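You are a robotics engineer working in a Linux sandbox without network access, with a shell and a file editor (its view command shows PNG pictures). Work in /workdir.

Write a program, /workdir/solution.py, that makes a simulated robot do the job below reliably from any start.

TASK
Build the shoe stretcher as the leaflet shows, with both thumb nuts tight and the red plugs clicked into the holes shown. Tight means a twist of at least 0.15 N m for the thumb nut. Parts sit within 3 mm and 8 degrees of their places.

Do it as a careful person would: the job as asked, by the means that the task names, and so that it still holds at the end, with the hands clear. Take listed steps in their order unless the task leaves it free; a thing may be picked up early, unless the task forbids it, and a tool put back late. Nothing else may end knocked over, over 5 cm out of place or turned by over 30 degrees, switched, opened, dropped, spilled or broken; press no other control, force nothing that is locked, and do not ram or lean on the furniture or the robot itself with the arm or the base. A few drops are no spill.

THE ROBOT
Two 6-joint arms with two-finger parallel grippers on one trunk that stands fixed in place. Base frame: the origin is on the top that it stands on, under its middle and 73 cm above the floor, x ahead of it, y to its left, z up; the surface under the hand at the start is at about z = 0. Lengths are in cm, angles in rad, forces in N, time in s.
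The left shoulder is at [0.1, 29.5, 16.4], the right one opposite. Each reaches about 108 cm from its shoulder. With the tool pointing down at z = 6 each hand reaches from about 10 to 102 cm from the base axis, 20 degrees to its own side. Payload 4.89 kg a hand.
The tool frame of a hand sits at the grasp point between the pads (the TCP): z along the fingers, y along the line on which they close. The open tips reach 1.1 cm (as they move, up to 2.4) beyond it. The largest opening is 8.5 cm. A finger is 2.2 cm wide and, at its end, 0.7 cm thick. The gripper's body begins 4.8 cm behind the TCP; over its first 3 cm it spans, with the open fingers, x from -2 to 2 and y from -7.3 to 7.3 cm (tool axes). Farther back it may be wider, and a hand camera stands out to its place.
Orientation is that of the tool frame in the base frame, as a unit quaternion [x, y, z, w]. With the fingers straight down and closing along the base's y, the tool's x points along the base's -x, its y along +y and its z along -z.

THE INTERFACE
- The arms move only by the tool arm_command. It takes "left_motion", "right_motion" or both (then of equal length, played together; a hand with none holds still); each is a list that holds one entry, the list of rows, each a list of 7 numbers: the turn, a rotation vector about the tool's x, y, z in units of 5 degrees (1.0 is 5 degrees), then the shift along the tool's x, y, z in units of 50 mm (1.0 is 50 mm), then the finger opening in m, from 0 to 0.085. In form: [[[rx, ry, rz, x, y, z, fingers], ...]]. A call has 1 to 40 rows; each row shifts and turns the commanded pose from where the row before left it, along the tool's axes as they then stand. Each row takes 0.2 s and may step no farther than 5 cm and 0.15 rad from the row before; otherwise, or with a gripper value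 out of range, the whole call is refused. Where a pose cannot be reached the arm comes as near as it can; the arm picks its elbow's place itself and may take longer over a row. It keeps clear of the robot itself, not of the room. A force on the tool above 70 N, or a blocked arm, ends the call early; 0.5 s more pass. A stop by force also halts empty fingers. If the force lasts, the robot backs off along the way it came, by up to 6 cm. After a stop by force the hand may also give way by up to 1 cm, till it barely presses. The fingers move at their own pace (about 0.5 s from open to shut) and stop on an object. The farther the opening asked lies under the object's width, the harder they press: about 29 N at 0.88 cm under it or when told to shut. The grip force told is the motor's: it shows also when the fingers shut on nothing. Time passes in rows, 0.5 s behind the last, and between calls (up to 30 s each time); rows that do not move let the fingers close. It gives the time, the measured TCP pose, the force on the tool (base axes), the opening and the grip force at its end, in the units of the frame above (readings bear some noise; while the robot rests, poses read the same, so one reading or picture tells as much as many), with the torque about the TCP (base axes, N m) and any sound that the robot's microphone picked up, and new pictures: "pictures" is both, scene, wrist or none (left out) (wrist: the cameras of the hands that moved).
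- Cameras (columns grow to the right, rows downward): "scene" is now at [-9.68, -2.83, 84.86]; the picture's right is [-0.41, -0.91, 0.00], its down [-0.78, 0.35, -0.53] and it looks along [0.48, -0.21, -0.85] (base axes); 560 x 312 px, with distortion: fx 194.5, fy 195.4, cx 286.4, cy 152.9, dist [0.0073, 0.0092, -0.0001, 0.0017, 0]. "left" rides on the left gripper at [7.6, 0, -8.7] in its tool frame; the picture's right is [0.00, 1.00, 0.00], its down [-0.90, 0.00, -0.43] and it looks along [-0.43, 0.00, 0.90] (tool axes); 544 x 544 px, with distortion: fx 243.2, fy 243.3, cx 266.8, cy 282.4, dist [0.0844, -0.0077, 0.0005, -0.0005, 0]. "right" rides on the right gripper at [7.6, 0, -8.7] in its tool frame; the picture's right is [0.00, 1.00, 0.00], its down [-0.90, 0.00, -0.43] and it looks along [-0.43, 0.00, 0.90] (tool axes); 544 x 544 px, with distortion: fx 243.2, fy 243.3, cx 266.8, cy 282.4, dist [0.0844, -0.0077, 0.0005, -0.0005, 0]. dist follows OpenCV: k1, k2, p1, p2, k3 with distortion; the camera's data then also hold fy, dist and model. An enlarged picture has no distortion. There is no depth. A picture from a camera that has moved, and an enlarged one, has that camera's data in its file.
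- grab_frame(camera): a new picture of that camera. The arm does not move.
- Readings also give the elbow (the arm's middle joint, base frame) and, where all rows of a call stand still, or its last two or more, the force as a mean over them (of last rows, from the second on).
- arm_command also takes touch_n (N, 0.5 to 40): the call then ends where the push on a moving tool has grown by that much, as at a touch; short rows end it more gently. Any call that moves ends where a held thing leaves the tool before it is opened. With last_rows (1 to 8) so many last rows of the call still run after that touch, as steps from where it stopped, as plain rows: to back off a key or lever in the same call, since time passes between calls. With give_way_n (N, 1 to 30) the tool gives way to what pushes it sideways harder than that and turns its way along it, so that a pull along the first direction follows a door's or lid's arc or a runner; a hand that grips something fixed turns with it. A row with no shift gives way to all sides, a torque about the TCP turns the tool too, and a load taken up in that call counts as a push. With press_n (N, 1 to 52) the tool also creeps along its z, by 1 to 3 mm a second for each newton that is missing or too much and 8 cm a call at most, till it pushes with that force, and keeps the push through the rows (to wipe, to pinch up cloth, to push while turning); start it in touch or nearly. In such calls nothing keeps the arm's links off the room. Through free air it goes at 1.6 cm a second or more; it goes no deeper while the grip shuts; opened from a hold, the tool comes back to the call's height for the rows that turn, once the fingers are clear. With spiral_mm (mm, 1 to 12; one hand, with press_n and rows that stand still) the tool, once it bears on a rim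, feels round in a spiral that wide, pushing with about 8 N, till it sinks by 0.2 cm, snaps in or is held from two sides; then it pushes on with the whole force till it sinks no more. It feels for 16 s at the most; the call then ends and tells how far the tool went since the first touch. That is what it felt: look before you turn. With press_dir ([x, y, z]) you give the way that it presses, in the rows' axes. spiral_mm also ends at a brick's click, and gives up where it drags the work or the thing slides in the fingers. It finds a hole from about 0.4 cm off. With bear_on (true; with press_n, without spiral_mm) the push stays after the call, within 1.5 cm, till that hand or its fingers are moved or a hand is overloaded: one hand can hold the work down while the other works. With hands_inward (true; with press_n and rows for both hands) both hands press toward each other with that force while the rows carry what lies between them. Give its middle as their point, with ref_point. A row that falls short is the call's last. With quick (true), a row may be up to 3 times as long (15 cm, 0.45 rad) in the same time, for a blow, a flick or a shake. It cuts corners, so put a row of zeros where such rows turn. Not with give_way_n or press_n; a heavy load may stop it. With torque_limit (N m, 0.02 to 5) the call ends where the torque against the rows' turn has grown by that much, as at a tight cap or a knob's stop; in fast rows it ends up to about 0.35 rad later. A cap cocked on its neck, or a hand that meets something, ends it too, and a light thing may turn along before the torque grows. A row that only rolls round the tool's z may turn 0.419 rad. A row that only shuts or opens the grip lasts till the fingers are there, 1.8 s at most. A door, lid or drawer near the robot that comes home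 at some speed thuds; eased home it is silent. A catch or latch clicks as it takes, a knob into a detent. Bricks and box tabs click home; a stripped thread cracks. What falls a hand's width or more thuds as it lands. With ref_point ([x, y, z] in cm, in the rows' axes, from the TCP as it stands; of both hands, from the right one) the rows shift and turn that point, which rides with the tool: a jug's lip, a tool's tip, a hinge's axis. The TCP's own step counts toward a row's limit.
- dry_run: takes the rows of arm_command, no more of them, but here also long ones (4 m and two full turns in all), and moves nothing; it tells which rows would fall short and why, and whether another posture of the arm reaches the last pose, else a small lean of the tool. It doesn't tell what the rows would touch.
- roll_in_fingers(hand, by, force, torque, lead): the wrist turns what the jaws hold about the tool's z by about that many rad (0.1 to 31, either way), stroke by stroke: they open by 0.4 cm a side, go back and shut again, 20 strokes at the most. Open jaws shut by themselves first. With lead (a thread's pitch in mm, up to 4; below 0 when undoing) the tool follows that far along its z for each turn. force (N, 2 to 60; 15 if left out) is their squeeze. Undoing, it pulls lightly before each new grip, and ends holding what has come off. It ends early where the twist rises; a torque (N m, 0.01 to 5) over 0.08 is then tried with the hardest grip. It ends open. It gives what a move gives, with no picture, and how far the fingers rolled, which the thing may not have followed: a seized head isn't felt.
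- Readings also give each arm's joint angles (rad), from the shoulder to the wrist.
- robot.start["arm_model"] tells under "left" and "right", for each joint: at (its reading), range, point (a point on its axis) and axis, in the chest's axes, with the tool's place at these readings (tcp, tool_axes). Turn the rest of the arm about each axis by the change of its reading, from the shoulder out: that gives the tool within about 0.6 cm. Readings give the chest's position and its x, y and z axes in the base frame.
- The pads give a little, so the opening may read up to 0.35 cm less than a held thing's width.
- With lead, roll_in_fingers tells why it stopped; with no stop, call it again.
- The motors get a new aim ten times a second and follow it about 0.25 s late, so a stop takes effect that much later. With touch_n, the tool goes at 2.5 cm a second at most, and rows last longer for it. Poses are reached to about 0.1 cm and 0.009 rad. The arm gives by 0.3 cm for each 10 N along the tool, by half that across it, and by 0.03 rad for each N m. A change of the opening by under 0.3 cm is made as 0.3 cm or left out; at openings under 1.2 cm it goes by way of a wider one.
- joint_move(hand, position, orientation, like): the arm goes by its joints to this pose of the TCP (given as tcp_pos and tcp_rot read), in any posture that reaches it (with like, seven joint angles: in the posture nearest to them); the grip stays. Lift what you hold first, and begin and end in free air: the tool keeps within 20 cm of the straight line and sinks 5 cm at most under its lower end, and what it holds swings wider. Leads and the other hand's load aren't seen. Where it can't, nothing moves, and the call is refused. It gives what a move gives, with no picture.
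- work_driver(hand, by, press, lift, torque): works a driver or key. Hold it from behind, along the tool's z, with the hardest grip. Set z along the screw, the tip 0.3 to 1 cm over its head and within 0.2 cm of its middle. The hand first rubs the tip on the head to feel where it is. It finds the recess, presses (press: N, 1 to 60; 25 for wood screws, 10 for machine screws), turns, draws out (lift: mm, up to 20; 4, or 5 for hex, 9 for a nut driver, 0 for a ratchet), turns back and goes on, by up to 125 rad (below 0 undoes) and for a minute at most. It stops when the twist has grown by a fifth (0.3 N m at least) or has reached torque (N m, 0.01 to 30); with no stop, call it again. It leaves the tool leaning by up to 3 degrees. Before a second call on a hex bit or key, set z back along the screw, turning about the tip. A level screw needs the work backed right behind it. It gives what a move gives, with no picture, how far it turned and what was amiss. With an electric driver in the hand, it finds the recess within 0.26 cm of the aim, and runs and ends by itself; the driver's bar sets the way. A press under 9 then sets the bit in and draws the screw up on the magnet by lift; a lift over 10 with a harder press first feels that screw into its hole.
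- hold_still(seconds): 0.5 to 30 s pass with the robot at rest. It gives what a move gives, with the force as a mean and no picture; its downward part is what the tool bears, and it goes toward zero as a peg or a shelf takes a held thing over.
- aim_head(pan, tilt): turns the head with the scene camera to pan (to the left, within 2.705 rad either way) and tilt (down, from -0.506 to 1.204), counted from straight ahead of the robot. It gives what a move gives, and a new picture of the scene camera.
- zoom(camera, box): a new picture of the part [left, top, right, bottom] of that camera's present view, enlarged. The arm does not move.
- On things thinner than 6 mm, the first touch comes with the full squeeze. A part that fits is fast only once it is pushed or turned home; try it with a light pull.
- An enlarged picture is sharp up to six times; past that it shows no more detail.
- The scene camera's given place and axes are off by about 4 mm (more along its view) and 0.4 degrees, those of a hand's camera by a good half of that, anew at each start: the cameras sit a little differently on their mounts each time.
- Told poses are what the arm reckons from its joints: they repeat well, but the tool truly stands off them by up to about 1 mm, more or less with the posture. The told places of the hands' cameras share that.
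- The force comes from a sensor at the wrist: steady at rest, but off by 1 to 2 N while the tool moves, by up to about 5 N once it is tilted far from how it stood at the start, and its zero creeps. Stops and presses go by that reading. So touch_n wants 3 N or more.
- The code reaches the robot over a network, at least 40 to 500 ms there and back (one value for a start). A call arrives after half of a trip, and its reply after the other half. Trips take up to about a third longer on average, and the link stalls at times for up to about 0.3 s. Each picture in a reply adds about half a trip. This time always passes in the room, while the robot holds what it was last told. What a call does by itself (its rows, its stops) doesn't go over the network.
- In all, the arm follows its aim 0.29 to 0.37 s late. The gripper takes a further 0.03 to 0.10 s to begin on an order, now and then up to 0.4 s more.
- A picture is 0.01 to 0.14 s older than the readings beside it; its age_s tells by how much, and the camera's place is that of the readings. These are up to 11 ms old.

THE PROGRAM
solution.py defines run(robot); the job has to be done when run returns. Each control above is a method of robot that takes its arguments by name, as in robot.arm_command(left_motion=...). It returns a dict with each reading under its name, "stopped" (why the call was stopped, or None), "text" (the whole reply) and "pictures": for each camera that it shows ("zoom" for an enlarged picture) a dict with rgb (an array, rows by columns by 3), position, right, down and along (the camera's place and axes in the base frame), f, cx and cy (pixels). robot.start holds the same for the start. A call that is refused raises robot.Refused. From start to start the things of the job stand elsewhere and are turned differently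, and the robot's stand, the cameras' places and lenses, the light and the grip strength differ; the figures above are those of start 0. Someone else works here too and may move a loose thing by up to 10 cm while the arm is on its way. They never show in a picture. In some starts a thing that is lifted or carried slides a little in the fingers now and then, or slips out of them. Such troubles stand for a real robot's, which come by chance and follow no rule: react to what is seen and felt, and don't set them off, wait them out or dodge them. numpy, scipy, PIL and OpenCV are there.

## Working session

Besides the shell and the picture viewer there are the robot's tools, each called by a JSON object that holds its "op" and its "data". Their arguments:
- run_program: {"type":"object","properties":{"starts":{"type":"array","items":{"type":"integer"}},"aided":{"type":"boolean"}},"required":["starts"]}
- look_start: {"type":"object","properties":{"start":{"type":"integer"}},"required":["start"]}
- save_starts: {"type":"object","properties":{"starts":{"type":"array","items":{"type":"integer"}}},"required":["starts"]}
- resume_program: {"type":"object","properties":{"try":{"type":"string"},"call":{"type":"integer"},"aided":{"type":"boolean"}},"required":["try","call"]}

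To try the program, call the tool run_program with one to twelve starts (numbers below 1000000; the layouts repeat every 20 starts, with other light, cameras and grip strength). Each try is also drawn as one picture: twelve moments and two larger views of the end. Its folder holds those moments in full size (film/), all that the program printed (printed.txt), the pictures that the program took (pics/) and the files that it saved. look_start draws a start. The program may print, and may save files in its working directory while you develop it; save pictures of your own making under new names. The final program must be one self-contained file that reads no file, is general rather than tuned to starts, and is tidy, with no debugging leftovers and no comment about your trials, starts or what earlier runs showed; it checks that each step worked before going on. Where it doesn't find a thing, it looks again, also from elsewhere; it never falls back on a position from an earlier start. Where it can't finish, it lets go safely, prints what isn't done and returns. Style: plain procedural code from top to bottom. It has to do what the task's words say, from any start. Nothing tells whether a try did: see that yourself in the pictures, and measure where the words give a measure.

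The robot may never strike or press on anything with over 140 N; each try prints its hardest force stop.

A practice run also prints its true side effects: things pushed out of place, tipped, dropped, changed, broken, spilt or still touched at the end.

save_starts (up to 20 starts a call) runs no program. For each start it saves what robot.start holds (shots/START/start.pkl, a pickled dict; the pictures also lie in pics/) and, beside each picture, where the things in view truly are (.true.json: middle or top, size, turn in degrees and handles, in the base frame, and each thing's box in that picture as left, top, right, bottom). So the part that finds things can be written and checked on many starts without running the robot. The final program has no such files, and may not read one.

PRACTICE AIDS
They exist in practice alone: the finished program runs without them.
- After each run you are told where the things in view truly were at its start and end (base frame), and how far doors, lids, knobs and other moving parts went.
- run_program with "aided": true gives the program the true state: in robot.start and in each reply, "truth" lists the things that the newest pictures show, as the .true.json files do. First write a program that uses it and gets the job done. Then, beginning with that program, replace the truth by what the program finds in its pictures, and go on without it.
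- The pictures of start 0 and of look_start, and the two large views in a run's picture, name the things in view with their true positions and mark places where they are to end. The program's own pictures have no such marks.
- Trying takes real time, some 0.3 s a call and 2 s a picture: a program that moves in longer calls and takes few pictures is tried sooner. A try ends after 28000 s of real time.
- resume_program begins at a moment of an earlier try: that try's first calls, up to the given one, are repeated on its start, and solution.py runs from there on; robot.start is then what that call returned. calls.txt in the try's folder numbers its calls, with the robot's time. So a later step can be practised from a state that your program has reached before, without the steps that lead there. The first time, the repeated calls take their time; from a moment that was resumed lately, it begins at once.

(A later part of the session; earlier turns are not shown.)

```bash
cd /workdir && sed -n '1160,$p' runs/021_start610/log.txt | grep -v " dry " | grep -v "choose_hold fitting_holds.*-> None" | cut -c1-230 | head -150; cat dev/off.py
```

```text
== sight_seat right right half [2099s]
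PRINT FORCED DROP plug 2
   #1043 t1534 R 10  [ 36.74 -13.89  13.23] y16.1 F[0.67, -1.68, 0.24] T[0.26, 0.11, -0.02] w0.47 g0.0 
PRINT fit_plug: the plug 2 is not in the fingers
== clear_hands [2103s]
== fit_plug plug 2 -1 1 [2103s]
== find plug 2 [2103s]
   #1045 t1537 R 8  [43.99 -7.4  21.93] y0.1 F[1.49, -1.62, -0.03] T[0.26, 0.25, -0.09] w0.47 g0.1 
  jdg235 v[255] spindle q 0.60 [26.59 -1.34  1.03] yaw -82.7 lean [ 0.  -0.2] | moved [-0.08 -0.    0.03] [ 0.2  0.  -0.2] | true-fit [-0.11 -0.02  0.02] yaw -83.0 tilt 0
   #1049 t1539 R 7  [ 43.94 -19.44  22.05] y0.0 F[1.83, -1.86, -0.37] T[0.13, 0.3, -0.05] w0.47 g0.0 
  jdg236 v[257] spindle q 0.60 [26.62 -1.37  1.03] yaw -82.7 lean [-0.2 -0.4] | moved [0.03 0.03 0.03] [ 0.3 -0.3 -0. ] | true-fit [-0.13 -0.01  0.04] yaw -83.0 tilt 0
  search v[254, 256] plug 2 (2s): 0.79 [ 35.45 -17.95   1.85] yaw -168.6 lean [ 87.8 -10.8] FLIP ; 0.79 [ 35.46 -17.92   1.83] yaw 40.9 lean [-87.3  10.9] ; 0.75 [ 35.46 -17.91   1.84] yaw 134.9 lean [-87.4  10.9]  | true-fit [-0.
  best237 v[254, 256] plug q 0.79 [ 35.45 -17.95   1.85] yaw -168.6 lean [ 87.8 -10.8] FLIP | moved [0. 0. 0.] [-0. -0. -0.] | true-fit [-0.08  0.05  0.05] yaw 174.0 tilt 90
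   #1053 t1544 R 8  [ 42.58 -15.33  14.11] y18.6 F[0.83, -1.09, 0.13] T[0.23, 0.08, 0.02] w0.47 g0.0 
   #1056 t1546 R 7  [ 33.99 -18.23  12.22] y19.1 F[0.12, -1.21, -0.01] T[0.15, 0.08, 0.01] w0.47 g0.1 
   #1059 t1550 R 13  [ 35.34 -19.37  12.31] y87.7 F[0.33, -1.1, 0.18] T[0.14, 0.06, 0.01] w0.47 g0.1 
  search v[258, 259, 260] plug 2 (4s): 0.67 [ 35.5  -17.9    1.92] yaw 104.8 lean [-88.8   9. ] ; 0.67 [ 35.49 -17.91   1.93] yaw 20.3 lean [-88.8   8.9] ; 0.63 [ 35.5  -17.9    1.92] yaw 35.0 lean [-88.7   8.8]  | true-fit [-0.12
  best238 v[258, 259, 260] plug q 0.67 [ 35.5  -17.9    1.92] yaw 104.8 lean [-88.8   9. ] | moved [-0.  0. -0.] [ 0.  0. -0.] | true-fit [-0.12  0.01 -0.02] yaw 174.0 tilt 90
== inspect right spindle [2124s]
   #1062 t1556 R 11  [31.31  6.62 16.73] y48.7 F[0.11, -0.63, 0.41] T[0.18, 0.02, 0.0] w0.47 g0.1 
  jdg239 v[261] spindle q 0.57 [26.68 -1.39  1.06] yaw -82.4 lean [-0.3 -0.9] | moved [0.05 0.08 0.06] [ 0.8 -0.4  0.2] | true-fit [-0.14  0.01  0.02] yaw -83.0 tilt 0
== take right plug 2 [2129s]
== inspect right plug 2 [2129s]
   #1065 t1560 R 11  [ 42.42 -15.29  14.08] y18.5 F[0.49, -1.26, 0.64] T[0.12, 0.03, 0.0] w0.47 g0.1 
  jdg240 v[262] plug q 0.80 [ 35.51 -17.91   1.85] yaw 83.6 lean [-88.7   9.9] | moved [-0.   -0.02 -0.01] [ 0.5  0.  -0. ] | true-fit [-0.14  0.01  0.05] yaw 174.0 tilt 90
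== take left plug 2 [2132s]
== inspect left plug 2 [2132s]
   #1067 t1564 R 17  [ 41.03 -17.98  62.95] y0.1 F[-0.54, -0.95, 1.02] T[0.1, 0.03, 0.0] w0.47 g0.1 
   #1069 t1569 L 21  [ 40.16 -23.62  14.12] y-52.1 F[-0.4, -0.77, -0.25] T[0.03, -0.14, -0.02] w3.16 g0.1 
  jdg241 v[263] plug q 0.79 [ 35.42 -17.97   1.85] yaw 83.9 lean [-88.8   9.9] | moved [-0.    0.09 -0.07] [-0.  0.  0.] | true-fit [-0.04  0.07  0.05] yaw 174.0 tilt 90
== lay_out plug 2 False [2139s]
   #1071 t1574 L 21  [41.1  17.82 63.13] y0.0 F[-0.72, 0.42, -0.36] T[0.0, -0.04, -0.03] w3.16 g0.1 
   choose_hold all_holds right plug 2 at [ 35.42 -17.97   1.85] yaw 83.7 lean [-88.8   9.9] 48 goals (6s) -> tool [ 35.42 -17.75   3.56] yaw 180.0 lean [ 0. -0.] FLIP w 2.2 open 4.0 goal tool [37.42 16.9   3.56] yaw -135.0 lean [-
   choose_hold fitting_holds right plug 2 at [37.59 16.73  1.85] yaw 90.3 lean [-70.3 -56.2] 12 goals (0s) -> tool [36.2  18.46  3.22] yaw -51.3 lean [-47.  -37.6] FLIP w 1.7 open 3.5 goal tool [ 24.3  -10.15   6.2 ] yaw -172.4 le
   choose_hold fitting_holds right plug 2 at [37.67 16.88  1.85] yaw 135.3 lean [ -9.9 -89.4] 12 goals (0s) -> tool [35.46 17.12  3.22] yaw -6.3 lean [ -6.6 -59.8] FLIP w 1.7 open 3.5 goal tool [ 24.3  -10.15   6.2 ] yaw -172.4 le
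   choose_hold fitting_holds right plug 2 at [37.59 20.73  1.85] yaw 90.3 lean [-70.3 -56.2] 12 goals (0s) -> tool [36.2  22.46  3.22] yaw -51.3 lean [-47.  -37.6] FLIP w 1.7 open 3.5 goal tool [ 24.3  -10.15   6.2 ] yaw -172.4 le
== take right plug 2 [2153s]
== inspect right plug 2 [2153s]
   #1090 t1584 R 17  [ 42.7  -15.35  14.05] y18.9 F[0.75, -0.87, -0.14] T[0.15, 0.04, 0.01] w0.47 g0.0 
  jdg242 v[264] plug q 0.80 [ 35.5  -17.91   1.85] yaw 83.8 lean [-88.8   9.9] | moved [ 0.   -0.08  0.07] [0. 0. 0.] | true-fit [-0.12  0.01  0.05] yaw 174.0 tilt 90
   choose_hold all_holds right plug 2 at [ 35.5  -17.91   1.85] yaw 83.6 lean [-88.8   9.9] 3 goals (5s) -> tool [ 35.51 -17.69   3.56] yaw 180.0 lean [-0.  0.] FLIP w 2.2 open 4.0 goal tool [37.43 16.9   3.56] yaw -135.0 lean [-0
   #1094 t1589 R 7  [ 35.54 -17.68  12.33] y0.2 F[0.07, -1.16, 0.21] T[0.16, 0.07, 0.01] w3.97 g0.0 
   #1095 t1593 R 15 {'touch_n': 8} [ 35.54 -17.65   5.77] y-0.3 F[0.35, -0.96, 0.58] T[0.14, 0.01, 0.02] w3.97 g0.0 
  jdg243 v[264, 265] plug q 0.78 [ 35.5  -17.92   2.  ] yaw -18.6 lean [89.3 -9.7] FLIP | moved [-0.15 -0.   -0.01] [-0.2  0.8 -0.8] | true-fit [-0.13  0.02 -0.1 ] yaw 174.0 tilt 90
  jdg244 v[265] plug q 0.81 [ 35.5  -17.94   2.01] yaw 2.7 lean [-89.5   8.4] | moved [-0.01 -0.   -0.02] [-0.8 -0.3  0. ] | true-fit [-0.12  0.04 -0.11] yaw 174.0 tilt 90
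   #1097 t1594 R 3  [ 35.53 -17.66   5.88] y0.2 F[0.5, -1.07, 0.4] T[0.16, 0.08, 0.02] w3.97 g0.0 
   #1098 t1596 R 7 {'touch_n': 6} [ 35.49 -17.68   3.58] y0.2 F[0.51, -1.01, 0.65] T[0.16, 0.07, 0.01] w3.97 g0.1 
   #1099 t1597 R 1  [ 35.5  -17.65   3.58] y0.2 F[0.45, -1.09, 0.53] T[0.18, 0.07, 0.01] w2.2 g41.8 
   #1100 t1599 R 6  [ 35.5  -17.64   5.04] y0.2 F[0.05, -0.82, -0.09] T[0.1, -0.03, 0.0] w2.2 g41.6 
   #1101 t1601 R 7  [ 35.51 -17.64  12.29] y0.2 F[0.31, -0.95, 0.03] T[0.17, 0.08, 0.0] w2.2 g41.8 
  fit245 v[266] plug q 0.25 [ 35.54 -17.84  10.61] yaw -110.5 lean [89.2 -5.7] FLIP | moved [-0.05 -0.01  0.06] [-2.5 -0.  -0. ] | true-fit [ 0.95 -0.06 -0.21] yaw 174.0 tilt 95
  fit246 v[266] plug q 0.24 [ 35.55 -17.86  10.66] yaw -169.8 lean [88.4 -7.3] FLIP | moved [-0.1  -0.01  0.04] [-1.4  0.2  0. ] | true-fit [ 0.94 -0.04 -0.25] yaw 174.0 tilt 95
  fit247 v[266] plug q 0.21 [ 35.41 -17.87   9.48] yaw -8.1 lean [89.5 -8. ] FLIP | moved [1.07 0.18 0.02] [-1.1 -0.   0.8] | true-fit [ 1.07 -0.03  0.92] yaw 174.0 tilt 95
  fit248 v[266] plug q 0.21 [ 35.41 -17.87   9.51] yaw -176.6 lean [87.9 -8.7] FLIP | moved [ 1.06 -0.05  0.04] [-0.4  0.   0.9] | true-fit [ 1.07 -0.03  0.9 ] yaw 174.0 tilt 95
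  fit249 v[266] plug q 0.28 [ 35.53 -17.83  10.86] yaw -3.8 lean [-89.7   6.8] | moved [-0.29 -0.06  0.07] [-1.9  0.   0.1] | true-fit [ 0.95 -0.07 -0.46] yaw 174.0 tilt 95
  fit250 v[266] plug q 0.24 [ 35.56 -17.86  10.54] yaw -175.0 lean [87.8 -4.6] FLIP | moved [ 0.01 -0.02  0.04] [-2.8  0.6 -0.1] | true-fit [ 0.93 -0.04 -0.13] yaw 174.0 tilt 95
  fit251 v[266] plug q 0.27 [ 35.52 -17.83  10.74] yaw -1.9 lean [-89.    7.3] | moved [-0.17 -0.05  0.07] [-1.5 -0.1  0.1] | true-fit [ 0.97 -0.07 -0.34] yaw 174.0 tilt 95
  fit252 v[266] plug q 0.25 [ 35.56 -17.87  10.69] yaw -176.2 lean [87.  -5.6] FLIP | moved [-0.13  0.03  0.02] [-1.8  0.6 -0. ] | true-fit [ 0.92 -0.03 -0.28] yaw 174.0 tilt 95
  fit253 v[266] plug q 0.27 [ 35.51 -17.82  10.79] yaw -0.5 lean [-88.4   6.4] | moved [-0.21 -0.09  0.08] [-1.9 -0.4  0.1] | true-fit [ 0.97 -0.08 -0.4 ] yaw 174.0 tilt 95
PRINT fit_plug: the plug 2 sits badly in the fingers
== clear_hands [2176s]
== put_aside right [2176s]
== set_down right [2176s]
   #1104 t1606 R 18  [37.52 16.88 12.32] y0.2 F[0.33, -0.79, 0.39] T[0.15, 0.04, 0.0] w2.2 g41.7 
   #1105 t1615 R 40 {'touch_n': 4} [37.49 16.84  6.35] y0.2 F[0.3, -0.8, 0.3] T[0.11, 0.05, 0.01] w2.2 g41.1 
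   #1106 t1619 R 23 {'touch_n': 4} [37.53 16.79  3.76] y0.2 F[0.1, -0.9, 1.0] T[0.16, 0.02, 0.02] w2.2 g41.5 stopped in row 20 (right hand): TOUCH
   #1107 t1620 R 6 {'touch_n': 4} [37.53 16.79  3.76] y0.2 F[0.2, -1.0, 0.8] T[0.17, 0.03, 0.02] w2.2 g41.4 stopped in row 3 (right hand): TOUCH
   #1108 t1622 R 1  [37.53 16.79  3.76] y0.2 F[0.2, -0.93, 0.51] T[0.15, 0.02, 0.01] w3.44 g0.1 
   #1109 t1624 R 8  [37.5  16.79 12.29] y0.2 F[0.44, -1.11, -0.21] T[0.15, 0.07, 0.0] w3.44 g0.1 
== fit_plug plug 2 -1 1 [2205s]
== find plug 2 [2205s]
   #1110 t1629 R 20  [ 40.9  -18.16  62.95] y0.2 F[-0.06, -1.33, 0.81] T[0.1, 0.04, 0.0] w3.44 g0.1 
   #1112 t1632 L 15  [43.99 22.71 21.99] y0.0 F[-1.07, 0.22, -0.65] T[-0.02, -0.2, -0.03] w3.16 g0.0 
  jdg254 v[268] spindle q 0.68 [26.46 -1.46  1.01] yaw -82.5 lean [-0.3  0.5] | moved [ 0.07 -0.17  0.01] [-0.5 -0.2 -0.1] | true-fit [0.   0.08 0.06] yaw -83.0 tilt 0
   #1116 t1635 L 7  [44.01 10.7  21.96] y0.0 F[-1.43, -0.33, -0.65] T[-0.03, -0.08, -0.01] w3.16 g0.1 
  jdg255 v[270] spindle q 0.67 [26.51 -1.41  1.02] yaw -82.5 lean [-0.2 -0. ] | moved [-0.02  0.02  0.02] [ 0.  -0.2  0. ] | true-fit [-0.02  0.04  0.04] yaw -83.0 tilt 0
  search v[267, 269] plug 2 (1s): 0.69 [38.27 16.36  1.88] yaw -137.6 lean [86.2 -5.1] FLIP ; 0.69 [38.27 16.36  1.89] yaw -152.3 lean [85.9 -5.1] FLIP ; 0.67 [38.27 16.38  1.85] yaw -159.8 lean [87.9 -4.8] FLIP  | true-fit [0.02 
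  best256 v[267, 269] plug q 0.69 [38.27 16.36  1.88] yaw -137.6 lean [86.2 -5.1] FLIP | moved [ 0.  0. -0.] [0. 0. 0.] | true-fit [0.02 0.14 0.03] yaw 179.0 tilt 90
   #1120 t1639 L 8  [45.44 14.11 14.15] y-19.2 F[-0.27, -0.97, -1.17] T[0.24, -0.12, 0.0] w3.16 g0.1 
   #1123 t1641 L 7  [36.81 17.14 12.37] y-19.2 F[-0.52, -0.49, -0.68] T[0.19, 0.01, -0.01] w3.16 g0.0 
   #1126 t1645 L 13  [37.3  15.39 12.27] y49.5 F[-0.68, 0.1, -1.14] T[-0.05, -0.12, -0.02] w3.16 g0.1 
  search v[271, 272, 273] plug 2 (3s): 0.71 [38.33 16.46  1.84] yaw 105.7 lean [-89.    1.2] ; 0.71 [38.33 16.46  1.84] yaw 9.8 lean [-89.1   1.1] ; 0.65 [38.33 16.46  1.84] yaw 156.8 lean [-89.    1.2]  | true-fit [-0.03  0.04  0
  best257 v[271, 272, 273] plug q 0.71 [38.33 16.46  1.84] yaw 105.7 lean [-89.    1.2] | moved [0. 0. 0.] [-0.  0. -0.] | true-fit [-0.03  0.04  0.06] yaw 179.0 tilt 90
== inspect right spindle [2228s]
   #1128 t1653 L 17  [40.88 18.09 62.93] y0.3 F[-1.38, 0.1, -0.23] T[0.01, -0.09, -0.02] w3.16 g0.0 
   #1130 t1657 R 18  [31.2   6.7  16.76] y48.0 F[0.4, -0.6, 0.49] T[0.17, 0.04, 0.0] w3.44 g0.0 
  jdg258 v[274] spindle q 0.58 [26.66 -1.4   1.06] yaw -82.3 lean [-0.3 -0.9] | moved [0.02 0.16 0.06] [ 0.8 -0.4  0.2] | true-fit [-0.12  0.03  0.03] yaw -83.0 tilt 0
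== take left plug 2 [2237s]
== inspect left plug 2 [2237s]
   #1132 t1662 R 18  [ 41.04 -17.89  63.05] y0.0 F[0.05, -1.06, 1.02] T[0.09, 0.05, -0.01] w3.44 g0.0 
   #1134 t1666 L 17  [45.6  14.36 14.29] y-19.2 F[-0.05, -0.9, -1.33] T[0.17, -0.03, 0.01] w3.16 g0.1 
  jdg259 v[275] plug q 0.80 [38.33 16.44  1.85] yaw 89.2 lean [-89.    1.5] | moved [-0.   -0.   -0.02] [ 0.2  0.  -0. ] | true-fit [-0.03  0.06  0.05] yaw 179.0 tilt 90
   choose_hold fitting_holds left plug 2 at [38.33 16.44  1.85] yaw 89.0 lean [-89.    1.5] 12 goals (0s) -> tool [38.37 18.64  3.24] yaw -91.0 lean [-59.2   1. ] FLIP w 1.7 open 3.5 goal tool [24.82 -8.92  6.21] yaw 127.7 lean [-
   #1138 t1671 L 20  [38.43 18.61 12.25] y88.8 F[-4.31, -0.59, -1.34] T[-0.04, -0.31, 0.38] w3.47 g0.0 
   #1139 t1675 L 16 {'touch_n': 8} [38.43 18.66  5.69] y89.0 F[-4.35, -0.51, -0.81] T[-0.01, -0.36, 0.43] w3.47 g0.0 
  jdg260 v[275, 276] plug q 0.75 [38.31 16.42  1.79] yaw -129.4 lean [89.1 -1.3] FLIP | moved [ 0.06  0.02 -0.02] [-0.1  1.8  0.7] | true-fit [-0.01  0.08  0.11] yaw 179.0 tilt 90
  jdg261 v[276] plug q 0.78 [38.29 16.42  1.8 ] yaw -129.9 lean [89.1 -1.4] FLIP | moved [-0.01  0.02  0.  ] [ 0.1 -0.   0. ] | true-fit [0.01 0.08 0.1 ] yaw 179.0 tilt 90
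   #1141 t1676 L 3  [38.36 18.65  5.54] y89.1 F[-3.96, -0.11, -1.22] T[-0.04, -0.29, 0.36] w3.47 g0.1 
   #1142 t1678 L 7 {'touch_n': 6} [38.36 18.65  3.77] y88.9 F[-5.2, -0.5, 0.3] T[-0.13, -0.32, 0.37] w3.44 g0.0 stopped in row 6 (left hand): TOUCH
PRINT fit_plug: the fingers met something at the plug 2
== clear_hands [2254s]
   #1143 t1680 L 8  [38.41 18.6  12.3 ] y89.1 F[-4.77, -0.59, -1.34] T[-0.12, -0.34, 0.43] w3.47 g0.0 
== fit_plug plug 2 -1 1 [2257s]
== find plug 2 [2257s]
   #1145 t1685 L 19  [44.   22.68 21.99] y0.1 F[-1.63, 0.56, -0.95] T[-0.09, -0.14, -0.01] w3.47 g0.0 
  jdg262 v[278] spindle q 0.68 [26.48 -1.43  1.01] yaw -82.6 lean [-0.3  0.5] | moved [ 0.03 -0.13  0.01] [-0.5 -0.2 -0.2] | true-fit [-0.02  0.05  0.06] yaw -83.0 tilt 0
   #1149 t1688 L 8  [43.99 10.63 22.01] y0.1 F[-1.5, -0.19, -0.64] T[-0.04, -0.21, -0.02] w3.47 g0.1 
  jdg263 v[280] spindle q 0.66 [26.49 -1.45  1.03] yaw -82.5 lean [-0.2 -0. ] | moved [ 0.03 -0.03  0.03] [-0.  -0.2  0.1] | true-fit [0.   0.08 0.04] yaw -83.0 tilt 0
  search v[277, 279] plug 2 (1s): 0.69 [38.27 16.36  1.78] yaw -50.2 lean [85.2 -3.8] FLIP ; 0.68 [38.27 16.37  1.78] yaw -131.5 lean [85.3 -3.9] FLIP ; 0.67 [38.27 16.38  1.75] yaw -95.6 lean [86.8 -3.8] FLIP  | true-fit [0.02 0.
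  best264 v[277, 279] plug q 0.69 [38.27 16.36  1.78] yaw -50.2 lean [85.2 -3.8] FLIP | moved [-0.  0. -0.] [-0. -0. -0.] | true-fit [0.02 0.14 0.13] yaw 179.0 tilt 90
   #1153 t1692 L 11  [43.23 22.39 14.1 ] y49.2 F[-0.24, -0.5, -0.83] T[0.13, -0.06, -0.01] w3.47 g0.1 
   #1156 t1696 L 13  [36.82 17.11 12.27] y-19.0 F[-0.54, -0.16, -0.76] T[0.04, -0.07, -0.01] w3.47 g0.1 
   #1159 t1700 L 13  [37.22 15.38 12.26] y49.5 F[-1.01, -0.56, -1.5] T[0.06, -0.17, 0.0] w3.47 g0.0 
  search v[281, 282, 283] plug 2 (3s): 0.68 [38.32 16.43  1.89] yaw 90.2 lean [-89.3   0.9] ; 0.61 [38.32 16.43  1.89] yaw 29.2 lean [-89.4   0.9] ; 0.54 [38.33 16.44  1.88] yaw 34.4 lean [-89.3   1.1]  | true-fit [-0.02  0.07  0.
  best265 v[281, 282, 283] plug q 0.68 [38.32 16.43  1.89] yaw 90.2 lean [-89.3   0.9] | moved [0. 0. 0.] [ 0. -0.  0.] | true-fit [-0.02  0.07  0.01] yaw 179.0 tilt 90
== inspect right spindle [2279s]
   #1161 t1707 L 17  [40.97 17.98 62.98] y0.0 F[-1.86, -0.24, -0.66] T[0.12, -0.21, -0.03] w3.47 g0.0 
   #1163 t1711 R 18  [31.11  6.5  16.7 ] y48.3 F[0.62, -0.36, 0.42] T[0.14, 0.09, 0.02] w3.44 g0.1 
  jdg266 v[284] spindle q 0.58 [26.7  -1.38  1.06] yaw -82.4 lean [-0.3 -0.9] | moved [-0.02  0.22  0.06] [ 0.9 -0.4  0.1] | true-fit [-0.16  0.01  0.02] yaw -83.0 tilt 0
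== take left plug 2 [2288s]
== inspect left plug 2 [2288s]
   #1165 t1716 R 18  [ 41.18 -17.9   63.04] y0.3 F[0.11, -1.26, 1.0] T[0.12, 0.11, 0.0] w3.44 g0.0 
   #1167 t1720 L 17  [45.47 14.05 14.16] y-18.9 F[0.15, -0.6, -0.88] T[0.09, -0.04, -0.01] w3.47 g0.0 
  jdg267 v[285] plug q 0.80 [38.33 16.44  1.85] yaw 89.2 lean [-89.4   1.6] | moved [-0.   -0.01  0.01] [ 0.4  0.  -0. ] | true-fit [-0.03  0.06  0.05] yaw 179.0 tilt 90
   choose_hold fitting_holds left plug 2 at [38.33 16.44  1.85] yaw 89.0 lean [-89.4   1.6] 12 goals (0s) -> tool [38.37 18.65  3.23] yaw -91.0 lean [-59.6   1. ] FLIP w 1.7 open 3.5 goal tool [24.85 -8.9   6.2 ] yaw 127.6 lean [-
   #1171 t1725 L 20  [38.41 18.64 12.37] y89.1 F[-4.01, -0.45, -1.18] T[-0.04, -0.28, 0.34] w3.47 g0.1 
   #1172 t1729 L 16 {'touch_n': 8} [38.4  18.69  5.54] y89.1 F[-4.19, -0.37, -1.24] T[-0.05, -0.37, 0.46] w3.47 g0.0 
  jdg268 v[285, 286] plug q 0.76 [38.32 16.43  1.75] yaw -69.7 lean [89.2 -1.5] FLIP | moved [ 0.1   0.01 -0.02] [-0.   1.4 -0.3] | true-fit [-0.02  0.07  0.15] yaw 179.0 tilt 90
  jdg269 v[286] plug q 0.77 [38.3  16.43  1.76] yaw -69.7 lean [89.2 -1.3] FLIP | moved [-0.01  0.01  0.  ] [-0.1  0.  -0. ] | true-fit [-0.01  0.07  0.15] yaw 179.0 tilt 90
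   #1174 t1731 L 3  [38.4  18.7   5.53] y88.0 F[-4.26, -0.44, -1.04] T[-0.08, -0.34, 0.46] w3.47 g0.1 
   #1175 t1732 L 7 {'touch_n': 6} [38.34 18.67  3.75] y87.8 F[-4.8, -1.3, 0.7] T[0.01, -0.34, 0.43] w3.47 g0.0 stopped in row 6 (left hand): TOUCH
PRINT fit_plug: the fingers met something at the plug 2
== clear_hands [2304s]
   #1176 t1735 L 8  [38.32 18.7  12.3 ] y88.2 F[-5.02, -0.55, -1.86] T[-0.15, -0.36, 0.51] w3.47 g0.2 
== fit_plug plug 2 -1 1 [2306s]
== find plug 2 [2306s]
   #1178 t1739 L 19  [44.03 22.65 22.02] y0.1 F[-1.99, 0.1, -0.76] T[0.0, -0.2, -0.05] w3.47 g0.0 
  jdg270 v[288] spindle q 0.69 [26.48 -1.47  1.01] yaw -82.5 lean [-0.4  0.5] | moved [ 0.08 -0.18  0.01] [-0.5 -0.3 -0.1] | true-fit [-0.01  0.09  0.06] yaw -83.0 tilt 0
   #1182 t1742 L 7  [43.96 10.62 22.08] y-0.0 F[-1.17, -0.23, -0.4] T[-0.01, -0.13, -0.03] w3.47 g0.1 
  jdg271 v[290] spindle q 0.66 [26.49 -1.45  1.02] yaw -82.5 lean [-0.2 -0. ] | moved [ 0.   -0.01  0.02] [-0.  -0.2  0. ] | true-fit [-0.01  0.08  0.04] yaw -83.0 tilt 0
  search v[287, 289] plug 2 (1s): 0.70 [38.27 16.34  1.85] yaw -115.5 lean [84.1 -4.6] FLIP ; 0.69 [38.28 16.34  1.85] yaw -118.5 lean [84.1 -4.8] FLIP ; 0.68 [38.28 16.4   1.75] yaw 175.8 lean [-89.8   4.3]  | true-fit [0.02 0.17
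  best272 v[287, 289] plug q 0.70 [38.27 16.34  1.85] yaw -115.5 lean [84.1 -4.6] FLIP | moved [ 0.  0. -0.] [-0. -0.  0.] | true-fit [0.02 0.17 0.07] yaw 179.0 tilt 90
   #1186 t1746 L 8  [45.44 14.12 14.09] y-19.3 F[-0.29, -1.02, -0.37] T[0.2, -0.07, -0.02] w3.47 g0.1 
   #1189 t1748 L 7  [36.78 17.08 12.22] y-19.3 F[-0.66, -0.86, -1.12] T[0.14, -0.08, 0.0] w3.47 g0.0 
   #1192 t1752 L 13  [37.3  15.42 12.32] y49.8 F[-0.87, -0.14, -1.15] T[0.0, -0.15, -0.03] w3.47 g0.0 
  search v[291, 292, 293] plug 2 (4s): 0.70 [38.33 16.45  1.85] yaw 24.1 lean [-89.1   1.2] ; 0.69 [38.33 16.45  1.84] yaw 137.0 lean [-89.    1.4] ; 0.66 [38.33 16.45  1.86] yaw 174.5 lean [-89.2   1. ]  | true-fit [-0.04  0.05  
  best273 v[291, 292, 293] plug q 0.70 [38.33 16.45  1.85] yaw 24.1 lean [-89.1   1.2] | moved [-0.  0.  0.] [-0.  0.  0.] | true-fit [-0.04  0.05  0.05] yaw 179.0 tilt 90
== inspect right spindle [2326s]
   #1194 t1760 L 17  [41.1  18.18 63.02] y-0.2 F[-1.8, 0.06, -0.08] T[0.0, -0.19, -0.04] w3.47 g0.0 
   #1196 t1764 R 18  [31.18  6.63 16.71] y48.4 F[0.46, -0.26, 0.32] T[0.13, 0.04, 0.02] w3.44 g0.0 
# offline helpers: exec src, load saved views
import glob,pickle,os,sys,time
for _f in sorted(glob.glob('/workdir/src/*.py')): exec(compile(open(_f).read(),_f,'exec'))
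np.set_printoptions(precision=2,suppress=True,linewidth=200)
job.camera_error={h:np.eye(4) for h in HANDS}; job.cast={}; job.retries=0; job.tried=[]; job.last_seen={}
def restore(v):
    st=v.raw['state']; job.board,job.board_size,job.leaflet=st['board'],st['board_size'],st['leaflet']
    job.stretcher=MODELS['spindle']; job.seats={}; job.poses={}
    for n,s in st['seats'].items(): job.poses[n]=s; add_to_stretcher(n,s)
    job.poses=dict(st['poses']); job.load=st['load']
    if st.get('arm_base'): job.arm_base=st['arm_base']
TRUTH={'stretcher spindle':('spindle',[-4.5,0,2.95]),'left wooden toe half':('left half',[5.7,.35,2.1]),'right wooden toe half':('right half',[5.7,-.35,2.1]),'wooden heel block':('heel',[-.2,0,2.05]),'brass hinge plate':('plate',[0,0,.15]),'thumb nut':('nut',[0,0,.7]),'red bunion plug':('plug',[0,0,.2])}
def true_poses(truth):
    out=[]
    for t in truth:
        if t['name'] in TRUTH:
            n,o=TRUTH[t['name']]; out.append((n,flat(t['centre'],np.radians(t['yaw']))@frame(-np.array(o)),t))
    return out
def ps(p): return f"{p[:3,3].round(2)} yaw {np.degrees(yaw_of(p)):.1f} lean {np.degrees(swing(UP,p[:3,2]))[:2].round(1)}"
def ds(p): v=six(p); return f"{v[:3].round(2)} {np.degrees(v[3:]).round(1)}"
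def load(f):
    d=pickle.load(open(f,'rb'))
    if d.get('rgb') is None: d['rgb']=cv2.imdecode(d['png'],1)[:,:,::-1].copy()
    if 'error' in d: job.camera_error[d['hand']]=d['error']
    if 'last_seen' in d.get('state',{}): job.cast.update(d['state']['cast'])
    v=make_view(d['hand'],d,d['tool'],d['opening']); v.rgb=d['rgb']; v.truth=d.get('truth'); v.raw=d; return v
def overlay(v,m,pose,blockers=(),im=None,col=(0,255,0),r=1):
    im=v.rgb[:,:,::-1].copy() if im is None else im
    for u in project(v,apply(pose,m.point[visible_edges(v,m,pose,blockers)])): cv2.circle(im,(int(round(u[0])),int(round(u[1]))),r,col,-1)
    return im
def montage(ims,n,size=None,out='/workdir/tmp/a.png'):
    if size: ims=[cv2.resize(i,(size,size*i.shape[0]//i.shape[1]),interpolation=cv2.INTER_AREA) for i in ims]
    ims=list(ims)+[ims[0]*0]*(-len(ims)%n)
    cv2.imwrite(out,np.vstack([np.hstack(ims[i:i+n]) for i in range(0,len(ims),n)]))
SURVEYS=sorted(glob.glob('/workdir/runs/007_*')+glob.glob('/workdir/runs/008_*'),key=lambda s:int(s.split('start')[1]))
```

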